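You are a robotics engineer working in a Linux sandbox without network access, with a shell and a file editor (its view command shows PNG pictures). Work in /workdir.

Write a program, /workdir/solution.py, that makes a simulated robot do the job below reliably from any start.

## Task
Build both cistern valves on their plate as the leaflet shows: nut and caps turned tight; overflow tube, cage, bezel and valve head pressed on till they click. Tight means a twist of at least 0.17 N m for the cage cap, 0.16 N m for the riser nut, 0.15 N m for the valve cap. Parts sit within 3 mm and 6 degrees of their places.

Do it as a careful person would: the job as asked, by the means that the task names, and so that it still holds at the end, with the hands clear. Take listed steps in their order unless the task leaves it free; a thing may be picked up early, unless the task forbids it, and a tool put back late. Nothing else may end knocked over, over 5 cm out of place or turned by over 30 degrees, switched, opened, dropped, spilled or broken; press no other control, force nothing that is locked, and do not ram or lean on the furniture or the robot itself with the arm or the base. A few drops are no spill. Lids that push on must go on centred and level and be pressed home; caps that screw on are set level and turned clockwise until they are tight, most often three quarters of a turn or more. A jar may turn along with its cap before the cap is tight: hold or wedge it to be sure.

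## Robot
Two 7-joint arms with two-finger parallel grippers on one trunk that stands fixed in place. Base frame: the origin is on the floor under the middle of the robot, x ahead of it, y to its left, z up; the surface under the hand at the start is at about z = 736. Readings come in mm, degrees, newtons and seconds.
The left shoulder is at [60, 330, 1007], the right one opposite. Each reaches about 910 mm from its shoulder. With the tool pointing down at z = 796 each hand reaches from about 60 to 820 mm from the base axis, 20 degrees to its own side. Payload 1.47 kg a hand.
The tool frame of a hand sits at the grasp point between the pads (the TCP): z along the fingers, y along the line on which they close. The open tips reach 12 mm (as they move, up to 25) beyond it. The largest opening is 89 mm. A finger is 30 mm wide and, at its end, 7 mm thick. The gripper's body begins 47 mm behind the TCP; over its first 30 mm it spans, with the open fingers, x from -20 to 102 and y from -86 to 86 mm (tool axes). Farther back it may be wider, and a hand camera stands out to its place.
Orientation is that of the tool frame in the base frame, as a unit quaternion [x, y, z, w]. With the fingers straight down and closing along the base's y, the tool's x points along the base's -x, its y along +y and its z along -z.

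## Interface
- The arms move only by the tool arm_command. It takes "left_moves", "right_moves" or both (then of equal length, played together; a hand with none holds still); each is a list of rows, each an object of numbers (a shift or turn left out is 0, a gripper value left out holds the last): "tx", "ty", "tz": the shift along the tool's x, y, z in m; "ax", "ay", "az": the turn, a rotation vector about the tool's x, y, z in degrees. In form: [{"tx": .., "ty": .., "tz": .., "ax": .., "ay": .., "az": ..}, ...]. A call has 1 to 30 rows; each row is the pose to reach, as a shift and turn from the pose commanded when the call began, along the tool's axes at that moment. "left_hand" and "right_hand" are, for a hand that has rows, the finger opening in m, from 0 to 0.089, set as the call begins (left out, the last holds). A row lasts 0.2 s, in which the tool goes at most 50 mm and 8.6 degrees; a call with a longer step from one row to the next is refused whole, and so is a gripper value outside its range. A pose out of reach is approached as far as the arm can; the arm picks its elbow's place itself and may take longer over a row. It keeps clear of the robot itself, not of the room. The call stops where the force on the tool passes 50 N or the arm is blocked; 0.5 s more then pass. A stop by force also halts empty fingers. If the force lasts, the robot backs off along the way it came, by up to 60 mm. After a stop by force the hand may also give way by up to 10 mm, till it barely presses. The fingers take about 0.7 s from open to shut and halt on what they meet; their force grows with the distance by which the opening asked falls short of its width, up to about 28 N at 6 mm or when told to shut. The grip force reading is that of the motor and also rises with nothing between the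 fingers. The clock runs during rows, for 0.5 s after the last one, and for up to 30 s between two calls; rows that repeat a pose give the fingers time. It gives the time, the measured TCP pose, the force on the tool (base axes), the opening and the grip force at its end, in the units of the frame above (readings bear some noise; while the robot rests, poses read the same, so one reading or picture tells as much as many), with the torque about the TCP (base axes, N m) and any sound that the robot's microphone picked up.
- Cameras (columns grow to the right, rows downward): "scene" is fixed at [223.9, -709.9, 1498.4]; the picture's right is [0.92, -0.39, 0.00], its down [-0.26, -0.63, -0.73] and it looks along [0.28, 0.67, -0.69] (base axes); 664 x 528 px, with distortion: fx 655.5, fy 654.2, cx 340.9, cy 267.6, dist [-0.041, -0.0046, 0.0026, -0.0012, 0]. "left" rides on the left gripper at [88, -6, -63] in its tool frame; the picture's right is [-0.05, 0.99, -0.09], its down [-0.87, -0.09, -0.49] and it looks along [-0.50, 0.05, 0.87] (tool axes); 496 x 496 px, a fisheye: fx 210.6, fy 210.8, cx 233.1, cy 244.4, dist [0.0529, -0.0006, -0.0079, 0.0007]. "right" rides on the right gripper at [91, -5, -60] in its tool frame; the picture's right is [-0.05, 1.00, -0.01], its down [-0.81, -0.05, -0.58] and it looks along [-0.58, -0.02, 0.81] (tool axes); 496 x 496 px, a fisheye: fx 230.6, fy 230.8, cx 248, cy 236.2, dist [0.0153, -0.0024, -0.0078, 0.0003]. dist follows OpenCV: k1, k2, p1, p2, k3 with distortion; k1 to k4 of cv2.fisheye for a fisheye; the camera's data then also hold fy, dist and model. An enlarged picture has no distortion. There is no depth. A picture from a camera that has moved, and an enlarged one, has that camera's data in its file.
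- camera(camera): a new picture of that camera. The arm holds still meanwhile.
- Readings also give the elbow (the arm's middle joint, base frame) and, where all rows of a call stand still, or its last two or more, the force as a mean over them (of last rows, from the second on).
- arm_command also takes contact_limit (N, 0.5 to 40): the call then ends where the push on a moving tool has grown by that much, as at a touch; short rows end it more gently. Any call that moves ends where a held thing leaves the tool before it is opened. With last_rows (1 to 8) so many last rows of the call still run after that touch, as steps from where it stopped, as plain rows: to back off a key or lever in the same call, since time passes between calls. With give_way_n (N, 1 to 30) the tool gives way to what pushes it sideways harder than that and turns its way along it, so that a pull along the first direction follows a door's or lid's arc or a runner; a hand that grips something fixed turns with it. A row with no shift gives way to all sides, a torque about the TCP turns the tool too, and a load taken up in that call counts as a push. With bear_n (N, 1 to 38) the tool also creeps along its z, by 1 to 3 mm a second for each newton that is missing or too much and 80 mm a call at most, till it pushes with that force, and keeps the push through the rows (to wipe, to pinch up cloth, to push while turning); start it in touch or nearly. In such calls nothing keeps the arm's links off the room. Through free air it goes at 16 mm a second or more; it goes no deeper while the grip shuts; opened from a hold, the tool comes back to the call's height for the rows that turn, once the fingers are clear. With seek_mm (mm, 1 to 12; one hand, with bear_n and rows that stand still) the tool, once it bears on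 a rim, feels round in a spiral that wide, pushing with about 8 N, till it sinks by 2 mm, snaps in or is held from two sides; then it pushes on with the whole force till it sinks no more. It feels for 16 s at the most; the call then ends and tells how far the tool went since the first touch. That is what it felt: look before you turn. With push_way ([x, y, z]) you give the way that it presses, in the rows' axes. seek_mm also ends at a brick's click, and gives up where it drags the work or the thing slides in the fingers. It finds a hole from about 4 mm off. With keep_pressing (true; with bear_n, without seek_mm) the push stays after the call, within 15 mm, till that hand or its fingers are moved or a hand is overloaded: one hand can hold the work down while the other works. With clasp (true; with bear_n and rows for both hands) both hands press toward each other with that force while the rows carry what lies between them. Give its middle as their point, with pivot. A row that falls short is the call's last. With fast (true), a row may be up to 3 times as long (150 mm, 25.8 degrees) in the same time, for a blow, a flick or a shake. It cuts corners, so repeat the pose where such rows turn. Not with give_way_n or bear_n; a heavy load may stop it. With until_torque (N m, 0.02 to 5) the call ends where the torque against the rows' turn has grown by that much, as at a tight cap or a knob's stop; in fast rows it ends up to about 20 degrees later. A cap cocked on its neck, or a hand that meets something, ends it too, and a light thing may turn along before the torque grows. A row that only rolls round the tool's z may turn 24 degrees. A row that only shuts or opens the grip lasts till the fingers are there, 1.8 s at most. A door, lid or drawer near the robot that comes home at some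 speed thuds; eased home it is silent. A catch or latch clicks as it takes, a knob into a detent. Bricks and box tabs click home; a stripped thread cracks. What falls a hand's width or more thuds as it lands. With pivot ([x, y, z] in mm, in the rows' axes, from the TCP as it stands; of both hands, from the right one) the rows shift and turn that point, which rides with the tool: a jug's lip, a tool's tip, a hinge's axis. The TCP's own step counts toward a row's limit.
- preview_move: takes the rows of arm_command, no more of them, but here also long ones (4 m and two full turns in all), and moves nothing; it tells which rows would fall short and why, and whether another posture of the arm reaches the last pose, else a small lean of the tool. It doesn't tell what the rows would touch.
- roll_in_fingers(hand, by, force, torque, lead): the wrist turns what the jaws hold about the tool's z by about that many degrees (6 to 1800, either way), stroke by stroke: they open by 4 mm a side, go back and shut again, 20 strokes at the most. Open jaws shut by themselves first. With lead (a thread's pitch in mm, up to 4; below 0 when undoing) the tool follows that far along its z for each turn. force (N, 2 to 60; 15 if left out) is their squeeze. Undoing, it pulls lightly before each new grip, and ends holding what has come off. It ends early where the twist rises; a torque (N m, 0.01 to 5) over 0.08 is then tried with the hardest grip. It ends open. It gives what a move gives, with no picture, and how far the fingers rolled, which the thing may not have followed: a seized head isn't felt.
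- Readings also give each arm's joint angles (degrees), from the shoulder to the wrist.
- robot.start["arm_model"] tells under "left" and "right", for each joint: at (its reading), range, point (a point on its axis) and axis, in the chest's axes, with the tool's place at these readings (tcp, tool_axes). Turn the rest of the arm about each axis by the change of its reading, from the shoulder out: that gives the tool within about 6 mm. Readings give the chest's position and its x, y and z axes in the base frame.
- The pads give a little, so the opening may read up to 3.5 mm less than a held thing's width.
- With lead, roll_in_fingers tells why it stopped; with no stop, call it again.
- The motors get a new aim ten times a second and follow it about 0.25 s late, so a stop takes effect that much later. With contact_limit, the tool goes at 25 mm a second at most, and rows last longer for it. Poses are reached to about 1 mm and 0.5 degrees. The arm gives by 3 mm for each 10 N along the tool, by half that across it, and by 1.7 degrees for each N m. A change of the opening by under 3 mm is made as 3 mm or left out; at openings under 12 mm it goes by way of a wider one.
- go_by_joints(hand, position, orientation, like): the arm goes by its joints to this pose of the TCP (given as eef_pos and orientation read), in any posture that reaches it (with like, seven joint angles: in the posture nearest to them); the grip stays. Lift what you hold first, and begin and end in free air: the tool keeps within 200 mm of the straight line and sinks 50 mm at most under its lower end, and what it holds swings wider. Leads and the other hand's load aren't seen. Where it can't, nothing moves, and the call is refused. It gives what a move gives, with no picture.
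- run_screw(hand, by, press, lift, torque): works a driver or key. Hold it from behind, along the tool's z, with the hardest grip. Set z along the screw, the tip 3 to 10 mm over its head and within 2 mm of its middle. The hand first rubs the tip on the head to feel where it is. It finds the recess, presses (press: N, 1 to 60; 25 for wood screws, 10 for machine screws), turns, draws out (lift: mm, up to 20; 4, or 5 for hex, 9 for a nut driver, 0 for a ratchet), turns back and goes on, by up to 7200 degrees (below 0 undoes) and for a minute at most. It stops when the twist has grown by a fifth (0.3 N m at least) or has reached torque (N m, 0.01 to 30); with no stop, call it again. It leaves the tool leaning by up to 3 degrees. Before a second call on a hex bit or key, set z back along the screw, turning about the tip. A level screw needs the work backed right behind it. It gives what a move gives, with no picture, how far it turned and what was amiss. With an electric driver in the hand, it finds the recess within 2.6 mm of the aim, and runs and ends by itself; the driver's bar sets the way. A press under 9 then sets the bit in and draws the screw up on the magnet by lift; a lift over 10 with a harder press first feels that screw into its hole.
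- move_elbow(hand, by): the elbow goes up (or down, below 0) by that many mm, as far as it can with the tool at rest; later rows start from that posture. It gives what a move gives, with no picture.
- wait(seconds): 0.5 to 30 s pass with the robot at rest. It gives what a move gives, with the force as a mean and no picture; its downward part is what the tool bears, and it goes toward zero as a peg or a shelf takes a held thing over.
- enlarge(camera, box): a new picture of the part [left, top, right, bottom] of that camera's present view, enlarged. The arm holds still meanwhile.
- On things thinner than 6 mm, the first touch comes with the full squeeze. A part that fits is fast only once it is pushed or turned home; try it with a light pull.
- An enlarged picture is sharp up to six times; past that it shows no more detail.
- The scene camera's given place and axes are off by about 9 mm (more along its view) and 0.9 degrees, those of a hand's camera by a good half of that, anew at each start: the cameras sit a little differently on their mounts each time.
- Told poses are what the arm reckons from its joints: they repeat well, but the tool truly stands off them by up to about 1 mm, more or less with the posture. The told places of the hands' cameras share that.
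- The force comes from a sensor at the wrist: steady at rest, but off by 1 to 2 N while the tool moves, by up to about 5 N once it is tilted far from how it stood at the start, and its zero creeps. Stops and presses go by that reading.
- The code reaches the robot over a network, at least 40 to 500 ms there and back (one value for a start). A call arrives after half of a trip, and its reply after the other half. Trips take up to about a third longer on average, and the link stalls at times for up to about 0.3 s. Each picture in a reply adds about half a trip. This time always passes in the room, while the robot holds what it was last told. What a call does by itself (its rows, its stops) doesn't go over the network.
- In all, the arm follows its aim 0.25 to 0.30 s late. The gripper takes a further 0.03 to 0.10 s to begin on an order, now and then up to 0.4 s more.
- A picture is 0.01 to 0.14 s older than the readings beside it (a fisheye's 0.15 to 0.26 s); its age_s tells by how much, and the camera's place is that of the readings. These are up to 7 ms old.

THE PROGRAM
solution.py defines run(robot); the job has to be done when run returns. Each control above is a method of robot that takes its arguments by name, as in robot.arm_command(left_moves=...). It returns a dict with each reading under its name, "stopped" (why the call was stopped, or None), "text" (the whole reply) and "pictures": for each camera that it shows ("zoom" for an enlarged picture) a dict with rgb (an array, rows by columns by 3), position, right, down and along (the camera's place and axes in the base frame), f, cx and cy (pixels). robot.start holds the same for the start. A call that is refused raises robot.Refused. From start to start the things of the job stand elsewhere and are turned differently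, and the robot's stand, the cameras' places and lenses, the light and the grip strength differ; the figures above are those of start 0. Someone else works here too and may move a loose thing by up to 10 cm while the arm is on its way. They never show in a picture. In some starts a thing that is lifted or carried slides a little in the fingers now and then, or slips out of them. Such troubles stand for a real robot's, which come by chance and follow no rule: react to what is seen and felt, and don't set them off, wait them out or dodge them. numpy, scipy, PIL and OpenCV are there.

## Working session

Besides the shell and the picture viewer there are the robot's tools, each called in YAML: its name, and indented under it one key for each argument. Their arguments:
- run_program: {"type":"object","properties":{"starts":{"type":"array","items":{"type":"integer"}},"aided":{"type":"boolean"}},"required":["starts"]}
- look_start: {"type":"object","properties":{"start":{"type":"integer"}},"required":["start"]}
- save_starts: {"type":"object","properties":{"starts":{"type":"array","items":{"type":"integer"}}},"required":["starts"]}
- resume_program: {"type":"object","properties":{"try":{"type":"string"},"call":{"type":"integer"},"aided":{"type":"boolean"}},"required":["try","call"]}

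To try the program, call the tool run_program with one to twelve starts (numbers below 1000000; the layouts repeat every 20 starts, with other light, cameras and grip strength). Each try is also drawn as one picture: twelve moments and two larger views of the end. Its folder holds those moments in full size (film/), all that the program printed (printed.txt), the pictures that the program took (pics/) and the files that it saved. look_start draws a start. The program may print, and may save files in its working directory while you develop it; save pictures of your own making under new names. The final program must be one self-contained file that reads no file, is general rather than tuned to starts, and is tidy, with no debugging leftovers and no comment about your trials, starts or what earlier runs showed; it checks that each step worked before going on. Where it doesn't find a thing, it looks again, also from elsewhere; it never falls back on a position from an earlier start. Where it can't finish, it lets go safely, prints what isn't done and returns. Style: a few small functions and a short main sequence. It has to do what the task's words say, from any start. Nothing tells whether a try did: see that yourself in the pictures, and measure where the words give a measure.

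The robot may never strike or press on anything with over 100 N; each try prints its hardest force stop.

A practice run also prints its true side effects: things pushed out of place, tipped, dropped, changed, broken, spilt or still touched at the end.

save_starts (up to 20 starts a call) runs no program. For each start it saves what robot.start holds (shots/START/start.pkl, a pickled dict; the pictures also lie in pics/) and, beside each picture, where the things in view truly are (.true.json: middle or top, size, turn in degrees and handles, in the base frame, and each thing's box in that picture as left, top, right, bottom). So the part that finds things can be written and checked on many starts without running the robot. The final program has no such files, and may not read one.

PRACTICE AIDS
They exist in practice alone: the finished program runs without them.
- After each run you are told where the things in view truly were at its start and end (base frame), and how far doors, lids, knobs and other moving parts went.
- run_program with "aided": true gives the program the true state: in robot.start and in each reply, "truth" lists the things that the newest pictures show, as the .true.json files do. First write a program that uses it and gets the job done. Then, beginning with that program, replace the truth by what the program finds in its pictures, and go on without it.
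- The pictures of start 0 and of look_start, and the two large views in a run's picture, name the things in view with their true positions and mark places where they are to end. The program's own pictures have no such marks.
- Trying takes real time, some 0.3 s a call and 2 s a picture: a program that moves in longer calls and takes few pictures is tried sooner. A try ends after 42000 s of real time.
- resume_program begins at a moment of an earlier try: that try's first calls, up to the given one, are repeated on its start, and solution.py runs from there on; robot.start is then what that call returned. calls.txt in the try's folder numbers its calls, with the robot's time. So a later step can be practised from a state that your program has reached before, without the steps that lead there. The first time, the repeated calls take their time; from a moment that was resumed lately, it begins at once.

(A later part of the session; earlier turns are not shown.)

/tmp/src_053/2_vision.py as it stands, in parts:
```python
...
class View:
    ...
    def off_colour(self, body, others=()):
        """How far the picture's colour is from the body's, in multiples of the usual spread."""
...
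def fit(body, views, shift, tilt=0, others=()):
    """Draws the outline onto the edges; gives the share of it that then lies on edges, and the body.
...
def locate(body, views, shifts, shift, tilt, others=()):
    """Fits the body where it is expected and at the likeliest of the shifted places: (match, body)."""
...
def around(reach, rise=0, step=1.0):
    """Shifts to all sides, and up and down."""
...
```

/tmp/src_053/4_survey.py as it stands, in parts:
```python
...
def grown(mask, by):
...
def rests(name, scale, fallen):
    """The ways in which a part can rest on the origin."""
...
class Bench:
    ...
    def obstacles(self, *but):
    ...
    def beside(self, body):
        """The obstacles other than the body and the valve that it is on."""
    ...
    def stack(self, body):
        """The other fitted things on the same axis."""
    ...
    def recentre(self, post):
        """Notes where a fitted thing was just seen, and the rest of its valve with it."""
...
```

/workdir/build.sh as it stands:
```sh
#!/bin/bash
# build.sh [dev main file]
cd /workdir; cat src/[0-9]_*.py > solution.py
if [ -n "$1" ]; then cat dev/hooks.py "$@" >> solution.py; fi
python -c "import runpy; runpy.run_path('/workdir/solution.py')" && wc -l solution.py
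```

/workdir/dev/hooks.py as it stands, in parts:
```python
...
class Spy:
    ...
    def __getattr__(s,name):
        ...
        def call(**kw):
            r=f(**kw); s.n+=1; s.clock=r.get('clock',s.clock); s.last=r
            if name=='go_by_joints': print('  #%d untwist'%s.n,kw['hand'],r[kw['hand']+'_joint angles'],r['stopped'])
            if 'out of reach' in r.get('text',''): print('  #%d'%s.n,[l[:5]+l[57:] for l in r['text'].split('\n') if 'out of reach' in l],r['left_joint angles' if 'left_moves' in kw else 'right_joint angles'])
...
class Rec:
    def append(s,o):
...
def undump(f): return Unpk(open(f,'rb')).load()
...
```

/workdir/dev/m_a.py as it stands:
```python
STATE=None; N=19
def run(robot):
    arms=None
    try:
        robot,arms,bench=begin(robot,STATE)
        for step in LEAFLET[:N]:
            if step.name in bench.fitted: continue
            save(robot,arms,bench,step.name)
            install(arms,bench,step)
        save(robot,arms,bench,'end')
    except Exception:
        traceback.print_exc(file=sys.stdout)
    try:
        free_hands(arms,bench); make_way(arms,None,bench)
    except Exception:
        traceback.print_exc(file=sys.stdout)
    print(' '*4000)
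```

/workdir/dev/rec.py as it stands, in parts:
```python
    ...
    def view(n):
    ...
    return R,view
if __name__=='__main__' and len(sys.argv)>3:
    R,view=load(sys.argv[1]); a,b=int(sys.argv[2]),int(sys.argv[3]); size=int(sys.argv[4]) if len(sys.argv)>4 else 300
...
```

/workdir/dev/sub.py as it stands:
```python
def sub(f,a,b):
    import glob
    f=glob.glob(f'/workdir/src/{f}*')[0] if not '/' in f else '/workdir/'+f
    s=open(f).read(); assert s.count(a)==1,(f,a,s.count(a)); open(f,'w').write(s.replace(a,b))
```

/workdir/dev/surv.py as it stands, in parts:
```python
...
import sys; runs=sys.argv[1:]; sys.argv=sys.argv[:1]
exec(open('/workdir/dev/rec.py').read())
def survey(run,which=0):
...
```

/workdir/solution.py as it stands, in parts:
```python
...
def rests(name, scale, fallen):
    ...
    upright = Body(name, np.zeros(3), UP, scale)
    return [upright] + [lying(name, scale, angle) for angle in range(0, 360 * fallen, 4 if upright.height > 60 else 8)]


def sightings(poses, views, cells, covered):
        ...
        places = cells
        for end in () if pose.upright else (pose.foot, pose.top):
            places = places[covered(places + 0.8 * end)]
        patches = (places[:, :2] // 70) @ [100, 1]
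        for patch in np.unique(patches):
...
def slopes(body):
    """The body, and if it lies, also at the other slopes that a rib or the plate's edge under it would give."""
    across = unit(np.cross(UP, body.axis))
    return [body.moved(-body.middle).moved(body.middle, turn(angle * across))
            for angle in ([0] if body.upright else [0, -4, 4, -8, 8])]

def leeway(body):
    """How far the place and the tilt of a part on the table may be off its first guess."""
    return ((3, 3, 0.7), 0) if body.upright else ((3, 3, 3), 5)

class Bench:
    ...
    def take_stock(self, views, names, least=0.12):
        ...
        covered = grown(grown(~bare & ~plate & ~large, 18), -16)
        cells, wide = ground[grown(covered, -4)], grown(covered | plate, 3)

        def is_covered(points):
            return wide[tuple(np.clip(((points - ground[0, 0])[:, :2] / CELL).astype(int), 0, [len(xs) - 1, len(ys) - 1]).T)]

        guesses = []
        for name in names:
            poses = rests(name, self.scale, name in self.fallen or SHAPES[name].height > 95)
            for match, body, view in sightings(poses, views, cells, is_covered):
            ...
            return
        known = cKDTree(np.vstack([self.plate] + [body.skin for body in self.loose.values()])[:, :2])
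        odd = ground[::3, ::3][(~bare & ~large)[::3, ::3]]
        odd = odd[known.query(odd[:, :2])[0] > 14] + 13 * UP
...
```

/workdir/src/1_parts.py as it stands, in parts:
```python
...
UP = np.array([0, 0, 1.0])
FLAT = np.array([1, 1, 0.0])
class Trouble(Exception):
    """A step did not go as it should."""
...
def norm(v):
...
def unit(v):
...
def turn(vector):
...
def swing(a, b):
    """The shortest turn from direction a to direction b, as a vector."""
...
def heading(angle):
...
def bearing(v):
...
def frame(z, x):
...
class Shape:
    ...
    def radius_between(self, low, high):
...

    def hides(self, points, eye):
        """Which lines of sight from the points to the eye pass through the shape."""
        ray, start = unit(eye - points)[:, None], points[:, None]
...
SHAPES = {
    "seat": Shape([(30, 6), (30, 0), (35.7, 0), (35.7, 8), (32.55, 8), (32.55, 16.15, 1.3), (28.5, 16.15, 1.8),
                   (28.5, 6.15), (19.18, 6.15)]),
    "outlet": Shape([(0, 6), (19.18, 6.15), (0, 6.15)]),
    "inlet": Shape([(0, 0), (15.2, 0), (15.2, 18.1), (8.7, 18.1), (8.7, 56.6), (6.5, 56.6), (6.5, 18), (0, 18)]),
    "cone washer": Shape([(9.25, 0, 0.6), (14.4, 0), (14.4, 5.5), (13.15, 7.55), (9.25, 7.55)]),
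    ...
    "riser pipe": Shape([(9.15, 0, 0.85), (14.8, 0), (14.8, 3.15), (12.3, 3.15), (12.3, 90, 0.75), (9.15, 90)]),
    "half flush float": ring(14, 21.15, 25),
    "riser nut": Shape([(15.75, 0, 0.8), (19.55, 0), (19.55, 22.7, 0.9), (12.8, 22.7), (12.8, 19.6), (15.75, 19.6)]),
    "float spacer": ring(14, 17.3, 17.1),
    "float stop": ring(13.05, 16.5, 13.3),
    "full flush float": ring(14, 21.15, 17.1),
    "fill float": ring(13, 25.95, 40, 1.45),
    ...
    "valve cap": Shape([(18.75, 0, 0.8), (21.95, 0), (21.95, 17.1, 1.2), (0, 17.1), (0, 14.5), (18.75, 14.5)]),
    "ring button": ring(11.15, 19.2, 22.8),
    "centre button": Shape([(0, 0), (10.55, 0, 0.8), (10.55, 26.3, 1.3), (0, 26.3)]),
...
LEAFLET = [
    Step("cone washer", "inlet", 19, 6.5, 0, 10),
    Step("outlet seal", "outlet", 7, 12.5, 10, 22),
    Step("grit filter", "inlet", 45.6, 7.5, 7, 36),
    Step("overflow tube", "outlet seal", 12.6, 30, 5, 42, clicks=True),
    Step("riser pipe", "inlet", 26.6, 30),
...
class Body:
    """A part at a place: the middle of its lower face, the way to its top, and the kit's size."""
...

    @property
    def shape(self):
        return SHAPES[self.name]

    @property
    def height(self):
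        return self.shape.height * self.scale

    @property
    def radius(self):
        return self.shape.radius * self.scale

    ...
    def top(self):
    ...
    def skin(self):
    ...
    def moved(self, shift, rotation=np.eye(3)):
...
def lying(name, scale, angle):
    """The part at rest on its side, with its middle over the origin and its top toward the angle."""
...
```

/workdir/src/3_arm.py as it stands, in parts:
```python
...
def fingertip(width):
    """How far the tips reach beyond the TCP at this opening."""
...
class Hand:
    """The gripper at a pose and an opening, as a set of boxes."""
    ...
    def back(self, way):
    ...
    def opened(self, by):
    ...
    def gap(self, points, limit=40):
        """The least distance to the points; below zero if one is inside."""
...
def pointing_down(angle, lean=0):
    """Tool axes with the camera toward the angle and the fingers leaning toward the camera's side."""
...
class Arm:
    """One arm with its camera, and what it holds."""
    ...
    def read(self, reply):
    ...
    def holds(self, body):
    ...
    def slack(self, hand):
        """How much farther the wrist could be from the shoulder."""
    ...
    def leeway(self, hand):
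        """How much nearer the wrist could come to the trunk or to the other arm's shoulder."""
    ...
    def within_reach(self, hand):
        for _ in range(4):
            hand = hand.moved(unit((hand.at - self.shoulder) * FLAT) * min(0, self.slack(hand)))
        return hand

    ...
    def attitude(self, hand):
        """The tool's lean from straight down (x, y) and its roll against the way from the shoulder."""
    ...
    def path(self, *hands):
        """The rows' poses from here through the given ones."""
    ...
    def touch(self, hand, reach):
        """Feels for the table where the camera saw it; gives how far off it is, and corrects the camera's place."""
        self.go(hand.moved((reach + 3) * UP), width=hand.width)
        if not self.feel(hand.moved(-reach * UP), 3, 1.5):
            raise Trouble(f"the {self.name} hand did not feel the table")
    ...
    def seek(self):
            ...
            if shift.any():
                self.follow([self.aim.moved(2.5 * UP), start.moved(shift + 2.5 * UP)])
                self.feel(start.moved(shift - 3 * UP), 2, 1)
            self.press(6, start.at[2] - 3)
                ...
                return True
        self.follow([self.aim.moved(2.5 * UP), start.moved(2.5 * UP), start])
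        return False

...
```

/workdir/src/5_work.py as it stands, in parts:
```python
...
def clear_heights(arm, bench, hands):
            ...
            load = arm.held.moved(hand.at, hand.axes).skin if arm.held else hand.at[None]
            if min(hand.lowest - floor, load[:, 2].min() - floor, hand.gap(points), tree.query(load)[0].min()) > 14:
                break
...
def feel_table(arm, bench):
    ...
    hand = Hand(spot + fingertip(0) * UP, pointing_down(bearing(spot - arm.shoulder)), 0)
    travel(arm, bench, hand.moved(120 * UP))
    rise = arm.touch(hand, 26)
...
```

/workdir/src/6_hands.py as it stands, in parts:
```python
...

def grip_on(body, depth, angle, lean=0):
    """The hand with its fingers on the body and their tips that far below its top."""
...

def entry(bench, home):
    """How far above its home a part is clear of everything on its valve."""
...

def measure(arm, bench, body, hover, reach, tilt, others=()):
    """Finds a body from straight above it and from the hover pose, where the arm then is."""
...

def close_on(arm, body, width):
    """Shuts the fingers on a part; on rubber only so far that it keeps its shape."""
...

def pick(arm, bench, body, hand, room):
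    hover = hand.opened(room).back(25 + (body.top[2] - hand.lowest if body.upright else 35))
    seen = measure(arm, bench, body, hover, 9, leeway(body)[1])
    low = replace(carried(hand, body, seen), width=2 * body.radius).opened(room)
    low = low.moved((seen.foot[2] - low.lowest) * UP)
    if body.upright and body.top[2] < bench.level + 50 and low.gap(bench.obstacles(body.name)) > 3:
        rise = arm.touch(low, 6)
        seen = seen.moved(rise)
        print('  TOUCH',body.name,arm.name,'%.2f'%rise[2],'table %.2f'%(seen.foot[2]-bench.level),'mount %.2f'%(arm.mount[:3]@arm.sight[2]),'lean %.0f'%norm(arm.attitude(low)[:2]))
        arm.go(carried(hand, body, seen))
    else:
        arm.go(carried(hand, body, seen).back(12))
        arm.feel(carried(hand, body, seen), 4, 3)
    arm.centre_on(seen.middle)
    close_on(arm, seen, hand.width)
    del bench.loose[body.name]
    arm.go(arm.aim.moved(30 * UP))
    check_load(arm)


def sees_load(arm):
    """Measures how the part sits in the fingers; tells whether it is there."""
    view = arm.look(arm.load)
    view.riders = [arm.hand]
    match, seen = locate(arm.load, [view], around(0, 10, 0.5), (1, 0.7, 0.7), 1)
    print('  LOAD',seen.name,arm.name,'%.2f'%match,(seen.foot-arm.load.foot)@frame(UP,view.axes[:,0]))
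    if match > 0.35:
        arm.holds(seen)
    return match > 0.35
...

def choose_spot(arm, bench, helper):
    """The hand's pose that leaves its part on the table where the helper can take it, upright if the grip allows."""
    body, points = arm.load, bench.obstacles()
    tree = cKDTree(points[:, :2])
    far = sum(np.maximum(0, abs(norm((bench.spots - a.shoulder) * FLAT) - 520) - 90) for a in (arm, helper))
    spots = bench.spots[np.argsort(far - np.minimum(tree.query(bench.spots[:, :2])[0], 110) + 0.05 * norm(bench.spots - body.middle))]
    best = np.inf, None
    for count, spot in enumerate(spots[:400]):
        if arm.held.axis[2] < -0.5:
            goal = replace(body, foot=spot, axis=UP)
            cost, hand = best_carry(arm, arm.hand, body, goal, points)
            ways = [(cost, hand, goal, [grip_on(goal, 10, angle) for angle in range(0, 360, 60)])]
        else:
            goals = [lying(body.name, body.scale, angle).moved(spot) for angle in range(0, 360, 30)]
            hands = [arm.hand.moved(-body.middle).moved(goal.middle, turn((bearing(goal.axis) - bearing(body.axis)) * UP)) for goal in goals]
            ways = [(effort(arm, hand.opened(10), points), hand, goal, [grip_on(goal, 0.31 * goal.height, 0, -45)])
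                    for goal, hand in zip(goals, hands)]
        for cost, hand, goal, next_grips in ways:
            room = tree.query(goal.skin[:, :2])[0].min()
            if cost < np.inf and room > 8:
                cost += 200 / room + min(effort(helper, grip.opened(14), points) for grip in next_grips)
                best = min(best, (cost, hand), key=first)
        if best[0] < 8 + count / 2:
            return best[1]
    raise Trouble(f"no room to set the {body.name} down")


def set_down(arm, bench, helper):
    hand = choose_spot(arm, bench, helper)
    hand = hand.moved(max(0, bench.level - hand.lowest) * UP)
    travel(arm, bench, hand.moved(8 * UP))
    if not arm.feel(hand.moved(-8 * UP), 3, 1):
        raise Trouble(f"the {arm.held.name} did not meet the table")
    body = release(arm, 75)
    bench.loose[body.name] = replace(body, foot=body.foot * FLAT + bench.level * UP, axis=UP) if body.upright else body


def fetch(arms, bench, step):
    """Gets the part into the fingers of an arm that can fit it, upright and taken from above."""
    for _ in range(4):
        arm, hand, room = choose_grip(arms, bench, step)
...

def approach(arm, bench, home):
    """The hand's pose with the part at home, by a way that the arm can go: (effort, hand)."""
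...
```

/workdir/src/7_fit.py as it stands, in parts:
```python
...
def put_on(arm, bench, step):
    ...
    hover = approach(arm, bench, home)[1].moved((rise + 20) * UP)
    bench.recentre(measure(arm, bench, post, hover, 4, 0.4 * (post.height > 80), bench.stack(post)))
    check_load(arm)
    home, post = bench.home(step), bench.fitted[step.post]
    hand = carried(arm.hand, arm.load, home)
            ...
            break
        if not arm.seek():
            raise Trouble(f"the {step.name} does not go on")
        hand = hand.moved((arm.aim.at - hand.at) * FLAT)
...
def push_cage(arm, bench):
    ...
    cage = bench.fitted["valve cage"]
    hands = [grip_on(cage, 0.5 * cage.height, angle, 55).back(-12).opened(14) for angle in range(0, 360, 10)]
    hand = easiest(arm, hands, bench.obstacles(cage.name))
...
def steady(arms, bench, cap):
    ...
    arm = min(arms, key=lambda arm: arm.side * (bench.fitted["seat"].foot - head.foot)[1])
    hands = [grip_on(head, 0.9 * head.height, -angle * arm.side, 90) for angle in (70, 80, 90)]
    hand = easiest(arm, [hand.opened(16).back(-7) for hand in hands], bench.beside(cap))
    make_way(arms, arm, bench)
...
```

```bash
cd /workdir && python - <<'E'
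import sys,re; sys.path.insert(0,'dev')
from sub import sub
# ---- parts
sub('1_','''    @property
    def axes(self):
        return frame(self.axis, np.array([0.7''','''    @property
    def standing(self):
        return abs(self.axis[2]) > 0.9

    @property
    def reversed(self):
        return self.spun(180 * (heading(0) if self.standing else UP))

    @property
    def axes(self):
        return frame(self.axis, np.array([0.7''')
sub('1_','''    def hides(self, points, eye):
        own =''','''    def spun(self, vector):
        return self.moved(-self.middle).moved(self.middle, turn(vector))

    def lowered_to(self, level):
        return self.moved((level - self.skin[:, 2].min()) * UP)

    def hides(self, points, eye):
        own =''')
# ---- arm
sub('3_','''            hand = hand.moved(unit((hand.at - self.shoulder) * FLAT) * min(0, self.slack(hand)))''',
'''            hand = hand.moved(unit((hand.at - self.shoulder) * FLAT) * min(0, self.slack(hand)))
            hand = hand.moved(heading(180) * min(0, self.leeway(hand) + 10))''')
sub('3_','''        self.go(hand.moved((reach + 3) * UP), width=hand.width)
        if not self.feel(hand.moved(-reach * UP), 3, 1.5):''','''        if self.feel(hand.moved((reach + 3) * UP), 4, 5) or not self.feel(hand.moved(-reach * UP), 3, 1.5):''')
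sub('3_','''                self.follow([self.aim.moved(2.5 * UP), start.moved(shift + 2.5 * UP)])
                self.feel(start.moved(shift - 3 * UP), 2, 1)''','''                self.follow([self.aim.moved(2.5 * UP)])
                self.feel(start.moved(shift + 2.5 * UP), 3, 1)
                self.feel(self.hand.moved(-5.5 * UP), 2, 1)''')
sub('3_','''        self.follow([self.aim.moved(2.5 * UP), start.moved(2.5 * UP), start])
''','''        self.follow([self.aim.moved(2.5 * UP)])
        self.feel(start.moved(2.5 * UP), 3, 1)
''')
# ---- survey
sub('4_','''    return [upright] + [lying(name, scale, angle) for angle in range(0, 360 * fallen, 4 if upright.height > 60 else 8)]''',
'''    sides = [lying(name, scale, angle) for angle in range(0, 360, 4 if upright.height > 60 else 8)]
    return [upright] + [upright.reversed] * fallen + sides * bool(fallen or upright.shape.height > 95)''')
sub('4_','''name in self.fallen or SHAPES[name].height > 95)''','name in self.fallen)')
sub('4_','for end in () if pose.upright else','for end in () if pose.standing else')
sub('4_','''    across = unit(np.cross(UP, body.axis))
    return [body.moved(-body.middle).moved(body.middle, turn(angle * across))
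            for angle in ([0] if body.upright else [0, -4, 4, -8, 8])]''','''    return [body.spun(angle * unit(np.cross(UP, body.axis))) for angle in ([0] if body.standing else [0, -4, 4, -8, 8])]''')
sub('4_','((3, 3, 0.7), 0) if body.upright else','((3, 3, 0.7), 0) if body.standing else')
sub('4_','patches = (places[:, :2] // 70) @ [100, 1]','patches = (places // [70, 70, 5]) @ [100, 1, 10000]')
sub('4_','''        cells, wide = ground[grown(covered, -4)], grown(covered | plate, 3)
''','''        cells, wide = ground[grown(covered, -4)], grown(covered | plate, 3)
        if self.fallen & set(names):
            posts = np.array([self.fitted[post].foot for post in ("seat", "inlet")])
            deck = ground[plate] * FLAT + posts[0] * UP
            cells = np.vstack([cells, deck[(norm(deck[:, None] - posts) > [42, 22]).all(1)]])
''')
sub('4_','''        known = cKDTree(np.vstack([self.plate] + [body.skin for body in self.loose.values()])[:, :2])
''','''        known = [self.plate]
        for body in self.loose.values():
            eye = min((view.eye for view in views), key=lambda eye: norm(eye - body.middle))
            known += [body.skin, eye + (body.skin - eye) * (self.level - eye[2]) / (body.skin - eye)[:, 2:]]
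        known = cKDTree(np.vstack(known)[:, :2])
''')
sub('5_','tree.query(load)[0].min()) > 14','tree.query(load)[0].min() - 16) > 14')
sub('5_','travel(arm, bench, hand.moved(120 * UP))','travel(arm, bench, hand.moved(70 * UP))')
# ---- hands
s=open('src/6_hands.py').read()
a=s.index('def grip_on('); b=s.index('def entry(')
s=s[:a]+'''def grip_on(body, depth, angle, lean=0, shift=(0, 0, 0)):
    """The hand with its fingers on the body and their tips that far from its top or upper end, then shifted."""
    end = body.reversed if body.axis[2] < -0.9 else body
    axes = frame(end.axis, UP + [0.01, 0, 0]) @ pointing_down(angle, lean)
    tips = end.top - depth * end.axis + axes @ shift
    heights = np.linspace(0, body.shape.height, 100)
    x, _, z = ((body.foot + np.outer(heights * body.scale, body.axis) - tips) @ axes).T
    between = heights[(abs(x) < 15) & (z < 0)]
    width = 2 * body.scale * body.shape.radius_between(*between[[0, -1]]) if len(between) > 2 else 0
    return Hand(tips, axes, width).back(fingertip(width))


def grips(body, hold):
    """Ways to take a part: (cost, the fingers' lean against its axis, the hand with its fingers on it)."""
    if body.standing:
        depth, bite, sides = (hold * body.scale if body.upright else body.height - 2), 0, (0, -7, 7)
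        leans = (0, 10, 20, 30, 38, -15, -25) if body.upright else (45, 59)
    else:
        depth, bite, sides = min(body.height / 2, 35), 10, (0,)
        leans = (-45, -37, -30, -55, -75, -90, -105, -120, 60, 75, 90, 105, 120, 135)
    floor = body.skin[:, 2].min() + 2
    for angle, lean, side in itertools.product(range(0, 360, 10), leans, sides):
        hand = grip_on(body, depth, angle, lean, (-side, 0, bite))
        short = max(0, floor - hand.lowest) / max(0.5, -hand.axes[2, 2])
        if hand.axes[2, 2] < -0.5 and short < (depth - 3 if body.standing else bite):
            yield short + 2 * abs(side), lean, grip_on(body, depth, angle, lean, (-side, 0, bite - short))


def next_rest(hand, body):
    """How a part held like this is best left at the origin: upright or about to fall so, else on its side."""
    across, upright = unit(hand.axes[:, 1] * FLAT), Body(body.name, np.zeros(3), UP, body.scale)
    goals = itertools.chain((upright.spun(tilt * across).lowered_to(0) for tilt in (0, 15, -15, 30, -30, 45, -45)
                             if abs(tilt) < 48 * body.radius / body.height),
                            (lying(body.name, body.scale, bearing(across) + angle) for angle in (90, -90)))
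    for goal in goals:
        pose = carried(hand, body, goal)
        if pose.lowest > -1 and pose.axes[2, 2] < -0.48:
            return goal
    return body.moved(-body.middle).lowered_to(0)


def choose_grip(arms, bench, step):
    """The arm, its hand's pose and how much wider to open it, to get the part home with the fewest changes of grip."""
    body, home = bench.loose[step.name], bench.home(step)
    points = bench.obstacles(step.name)
    points = points[norm(points - body.middle) < 350]
    over = Hand(home.foot + (entry(bench, home) + body.height) * UP, pointing_down(0), 0)
    options = []
    for cost, lean, hand in grips(body, step.hold):
        if not body.upright:
            cost += 10 * hand.axes[2, 2] + 30 * abs(hand.axes[2, 1]) + norm(swing(next_rest(hand, body).axis, UP))
        for arm, (room, extra) in itertools.product(arms, ((22, 0), (14, 2), (7, 12)) * bool(hand.width)):
            if body.upright and (lean or arm.slack(over) < 12):
                extra += 80 + abs(lean)
            options.append((cost + extra + effort(arm, hand.opened(room), points), arm, hand, room))
    cost, *choice = min(options, key=first, default=[np.inf])
    if cost == np.inf:
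        raise Trouble(f"no way to take the {step.name}")
    return choice


'''+s[b:]
a=s.index('def measure('); b=s.index('def close_on(')
s=s[:a]+'''def two_views(arm, bench, body, hover):
    """Pictures of a body from the hover pose, where the arm then is, and from straight above it."""
    travel(arm, bench, hover.moved((body.middle - hover.at - hover.axes @ arm.eye) * FLAT), stay_high=True)
    above = arm.look(body)
    travel(arm, bench, hover)
    return [arm.look(body), above]


def measure(arm, bench, body, hover):
    """Where exactly a loose part is, and after a fall which way round."""
    views, shifts = two_views(arm, bench, body, hover), around(9, 0 if body.standing else 6)
    poses = slopes(body) + slopes(body.reversed) * (body.name in bench.fallen)
    match, seen = max((locate(pose, views, shifts, (2, 2, 2), leeway(body)[1]) for pose in poses),
                      key=lambda found: found[0] + 0.06 * found[1].upright)
    print('  measure',body.name,arm.name,'%.2f col %.1f'%(match,views[0].off_colour(seen)),(seen.foot-body.foot)@frame(UP,views[0].axes[:,0]))
    if match < 0.35 or views[0].off_colour(seen) > 5 or fit(seen, views[:1], (0, 0, 0))[0] < 0.25:
        raise Trouble(f"the {body.name} is not where it was")
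    return seen


'''+s[b:]
a=s.index('def pick('); b=s.index('def sees_load(')
s=s[:a]+'''def pick(arm, bench, body, hand, room):
    """Takes a loose part, unless it turns out to lie the other way round; tells whether it did."""
    away = 25 + (body.skin[:, 2].max() - hand.lowest if body.standing else 35)
    bench.loose[body.name] = seen = measure(arm, bench, body, hand.opened(room).back(away))
    if seen.axis @ body.axis < 0.9:
        return False
    hand = carried(hand, body, seen)
    low = replace(hand, width=2 * body.radius).opened(room)
    low = low.moved((seen.foot[2] - low.lowest) * UP)
    if body.upright and body.top[2] < bench.level + 50 and low.gap(bench.obstacles(body.name)) > 3:
        arm.go(hand.back(away), width=low.width)
        rise = arm.touch(low, 6)
        seen = seen.moved(rise)
        print('  TOUCH',body.name,arm.name,'%.2f'%rise[2],'table %.2f'%(seen.foot[2]-bench.level))
        arm.go(hand.moved(rise))
    else:
        arm.go(hand.back(away - 15))
        arm.centre_on(seen.middle)
        arm.feel(arm.aim.back(15 - away), 4, 3)
    arm.centre_on(seen.middle)
    close_on(arm, seen, hand.width)
    del bench.loose[body.name]
    arm.go(arm.aim.moved(30 * UP))
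    check_load(arm)
    return True


'''+s[b:]
a=s.index('def choose_spot('); b=s.index('def approach(')
s=s[:a]+'''def choose_spot(arm, bench, helper):
    """The hand's pose that leaves its part on the table where the helper can take it."""
    body, points = arm.load, bench.obstacles()
    tree, rest = cKDTree(points[:, :2]), next_rest(arm.hand, body)
    far = sum(np.maximum(0, abs(norm((bench.spots - a.shoulder) * FLAT) - 520) - 90) for a in (arm, helper))
    room = np.minimum(tree.query(bench.spots[:, :2])[0], 110)
    best = np.inf, None
    for count, spot in enumerate(bench.spots[np.argsort(far - room + 0.05 * norm(bench.spots - body.middle))]):
        near = points[norm(points - spot) < 400]
        for angle in range(0, 360, 20):
            hand = carried(arm.hand, body, rest.moved(spot), angle)
            cost, goal = effort(arm, hand.opened(10), near), arm.held.moved(hand.at, hand.axes)
            if cost < best[0]:
                ways = [(0, -37)] if rest.axis[2] < 0.6 else [(way, 0) for way in range(0, 360, 60)]
                cost += min(effort(helper, grip_on(goal, goal.height / 3, *way).opened(14), near) for way in ways)
                best = min(best, (cost + 200 / max(0.1, tree.query(goal.skin[:, :2])[0].min() - 8), hand), key=first)
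        if best[0] < 8 + count / 2:
            return best[1]
    raise Trouble(f"no room to set the {body.name} down")


def set_down(arm, bench, helper):
    hand = choose_spot(arm, bench, helper)
    hand = hand.moved(max(0, bench.level - hand.lowest) * UP)
    travel(arm, bench, hand.moved(14 * UP))
    arm.feel(hand.moved(-8 * UP), 3, 1)
    body = release(arm, 75)
    if body.axis[2] > 0.6:
        body = replace(body, axis=UP).lowered_to(bench.level)
    bench.loose[body.name] = body


def fetch(arms, bench, step):
    """Gets the part into the fingers of an arm that can fit it, upright and taken from above."""
    for _ in range(5):
        arm, hand, room = choose_grip(arms, bench, step)
        make_way(arms, arm, bench)
        if pick(arm, bench, bench.loose[step.name], hand, room):
            home = bench.home(step)
            if arm.held.axis[2] < -0.99 and approach(arm, bench, home)[0] < np.inf:
                return arm
            set_down(arm, bench, nearest(arms, home))
    raise Trouble(f"the {step.name} could not be brought to its valve")


'''+s[b:]
open('src/6_hands.py','w').write(s)
sub('7_','''    bench.recentre(measure(arm, bench, post, hover, 4, 0.4 * (post.height > 80), bench.stack(post)))
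    check_load(arm)
''','''    views = two_views(arm, bench, post, hover)
    match, seen = locate(post, views, around(4), (2, 2, 2), 0.4 * (post.height > 80), bench.stack(post))
    print('  measure',post.name,arm.name,'%.2f'%match,(seen.foot-post.foot)@frame(UP,views[0].axes[:,0]))
    check_load(arm)
    if match < 0.33:
        raise Trouble(f"the {post.name} cannot be made out")
    bench.recentre(seen)
''')
sub('7_','''            break
        if not arm.seek():''','''            break
        if height < low + 3:
            break
        if not arm.seek():''')
sub('7_','''hands = [grip_on(cage, 0.5 * cage.height, angle, 55).back(-12).opened(14) for''','''hands = [grip_on(cage, 0.5 * cage.height, angle, 55, (0, 0, 12)).opened(14) for''')
sub('7_','''-angle * arm.side, 90) for angle in (70, 80, 90)]
    hand = easiest(arm, [hand.opened(16).back(-7) for hand in hands], bench.beside(cap))''','''-angle * arm.side, 90, (0, 0, 7)).opened(16) for angle in (70, 80, 90)]
    hand = easiest(arm, hands, bench.beside(cap))''')
E
cat > dev/gr.py <<'E'
exec(open('/workdir/dev/rec.py').read())
def state(f):
    n,ds,b=undump(f); arms=[]
    for d in ds:
        a=Arm.__new__(Arm); a.__dict__.update(d); a.reply={a.name+'_joint angles':[0,0,0,90,0,80,1]}; arms.append(a)
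    return arms,b
def chain(arms,b,step):
    out=[]
    for i in range(5):
        t0=time.time()
        try: arm,hand,room=choose_grip(arms,b,step)
        except Trouble as e: return out+[str(e)]
        body=b.loose.pop(step.name); arm.hand=arm.aim=hand; arm.holds(body); home=b.home(step)
        out.append('%s lean%.0f room%d w%.0f'%(arm.name[0],norm(arm.attitude(hand)[:2]),room,hand.width))
        if arm.held.axis[2]<-.99 and approach(arm,b,home)[0]<np.inf: arm.held=None; return out+['OK']
        try: arm.hand=choose_spot(arm,b,nearest(arms,home))
        except Trouble as e: return out+[str(e)]
        body=arm.load; arm.held=None; out[-1]+=' >tilt%.0f lean%.0f %.0fs'%(norm(swing(body.axis,UP)),norm(arm.attitude(arm.hand)[:2]),time.time()-t0)
        b.loose[step.name]=replace(body,axis=UP).lowered_to(b.level) if body.axis[2]>.6 else body
    return out+['FAIL']
if __name__=='__main__':
  for step in LEAFLET:
    if step.name in('half flush float','full flush float','ring button','float spacer'): continue
    for k in(2,1):
        arms,b=state('/workdir/runs/054_start5/state1681.pkl'); b.loose={}
        for s in LEAFLET[LEAFLET.index(step):]: b.fitted.pop(s.name,None)
        b.loose[step.name]=rests(step.name,b.scale,True)[k+(k-1)*20].moved(np.array([480,250,b.level]))
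        print(step.name,'lying' if k==2 else 'inv',' | '.join(chain(arms,b,step)),flush=True)
E
./build.sh dev/m_a.py; python dev/gr.py
```

```text
1703 solution.py
cone washer lying l lean46 room22 w31 >tilt45 lean30 1s | l lean0 room22 w31 | OK
cone washer inv no way to take the cone washer
outlet seal lying l lean30 room22 w60 >tilt135 lean30 1s | l lean30 room22 w60 >tilt45 lean60 1s | l lean0 room22 w31 | OK
outlet seal inv r lean45 room22 w60 >tilt180 lean45 0s | l lean45 room22 w60 >tilt135 lean0 1s | l lean30 room22 w60 >tilt45 lean60 1s | l lean0 room22 w31 | OK
grit filter lying l lean2 room22 w17 >tilt77 lean2 0s | l lean17 room22 w17 >tilt15 lean45 1s | l lean0 room22 w17 | OK
grit filter inv r lean45 room22 w12 >tilt180 lean45 0s | r lean45 room22 w12 >tilt180 lean45 0s | r lean45 room22 w12 >tilt180 lean45 0s | r lean45 room22 w12 >tilt180 lean45 0s | r lean45 room22 w12 >tilt180 lean45 0s | FAIL
overflow tube lying l lean34 room22 w29 >tilt0 lean60 1s | l lean0 room22 w29 | OK
overflow tube inv r lean45 room22 w29 >tilt180 lean45 0s | r lean45 room22 w29 >tilt94 lean41 0s | r lean39 room22 w29 >tilt0 lean55 1s | l lean0 room22 w29 | OK
riser pipe lying l lean32 room22 w26 >tilt0 lean60 1s | l lean0 room22 w26 | OK
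riser pipe inv l lean45 room22 w26 >tilt180 lean45 1s | l lean45 room22 w26 >tilt180 lean45 1s | l lean45 room22 w26 >tilt180 lean45 1s | l lean45 room22 w26 >tilt180 lean45 1s | l lean45 room22 w26 >tilt180 lean45 1s | FAIL
riser nut lying l lean54 room22 w42 >tilt0 lean37 1s | l lean0 room22 w42 | OK
riser nut inv l lean45 room22 w42 >tilt180 lean45 1s | l lean45 room22 w42 >tilt180 lean45 1s | l lean45 room22 w42 >tilt180 lean45 1s | l lean45 room22 w42 >tilt180 lean45 1s | l lean45 room22 w42 >tilt180 lean45 1s | FAIL
float stop lying l lean0 room22 w35 >tilt30 lean15 1s | l lean0 room22 w35 | OK
float stop inv l lean45 room22 w35 >tilt180 lean45 1s | l lean45 room22 w35 >tilt180 lean45 1s | l lean45 room22 w35 >tilt180 lean45 1s | l lean45 room22 w35 >tilt180 lean45 1s | l lean45 room22 w35 >tilt180 lean45 1s | FAIL
fill float lying l lean53 room22 w56 >tilt0 lean37 1s | l lean0 room22 w56 | OK
fill float inv l lean45 room22 w56 >tilt180 lean45 1s | l lean45 room22 w56 >tilt90 lean45 1s | l lean30 room22 w56 >tilt0 lean60 1s | l lean0 room22 w56 | OK
valve cage lying l lean47 room22 w54 >tilt0 lean55 1s | l lean0 room22 w54 | OK
valve cage inv l lean45 room22 w54 >tilt180 lean45 1s | l lean45 room22 w54 >tilt102 lean33 1s | r lean47 room22 w54 >tilt0 lean55 1s | l lean0 room22 w54 | OK
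valve head lying l lean44 room22 w39 >tilt0 lean37 1s | l lean0 room22 w39 | OK
valve head inv l lean45 room22 w39 >tilt180 lean45 1s | l lean45 room22 w39 >tilt180 lean45 1s | l lean45 room22 w39 >tilt180 lean45 1s | l lean45 room22 w39 >tilt180 lean45 1s | l lean45 room22 w39 >tilt180 lean45 1s | FAIL
cage cap lying l lean37 room22 w54 >tilt142 lean37 1s | l lean37 room22 w54 >tilt45 lean60 1s | l lean0 room22 w54 | OK
cage cap inv l lean45 room22 w54 >tilt180 lean45 1s | l lean45 room22 w54 >tilt142 lean7 1s | l lean37 room22 w54 >tilt45 lean60 2s | l lean0 room22 w54 | OK
diaphragm lying r lean7 room22 w31 >tilt127 lean7 1s | l lean22 room22 w31 >tilt45 lean60 1s | l lean0 room22 w13 | OK
diaphragm inv l lean45 room22 w31 >tilt180 lean45 1s | l lean45 room22 w31 >tilt127 lean8 1s | l lean22 room22 w31 >tilt45 lean60 2s | l lean0 room22 w13 | OK
button bezel lying l lean33 room22 w51 >tilt0 lean30 1s | l lean0 room22 w51 | OK
button bezel inv l lean45 room22 w50 >tilt180 lean45 1s | l lean45 room22 w50 >tilt180 lean45 1s | l lean45 room22 w50 >tilt180 lean45 2s | l lean45 room22 w50 >tilt180 lean45 2s | l lean45 room22 w50 >tilt180 lean45 2s | FAIL
valve cap lying l lean30 room22 w47 >tilt135 lean30 1s | l lean30 room22 w47 >tilt45 lean60 2s | l lean0 room22 w47 | OK
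valve cap inv l lean45 room22 w47 >tilt180 lean45 1s | l lean45 room22 w47 >tilt135 lean0 2s | l lean1 room22 w47 >tilt135 lean0 2s | l lean1 room22 w47 >tilt135 lean0 2s | l lean1 room22 w47 >tilt135 lean0 2s | FAIL
centre button lying l lean35 room22 w23 >tilt15 lean40 1s | l lean0 room22 w23 | OK
centre button inv l lean45 room22 w23 >tilt180 lean45 1s | l lean45 room22 w23 >tilt180 lean45 1s | l lean45 room22 w23 >tilt180 lean45 2s | l lean45 room22 w23 >tilt180 lean45 2s | l lean45 room22 w23 >tilt180 lean45 2s | FAIL
```

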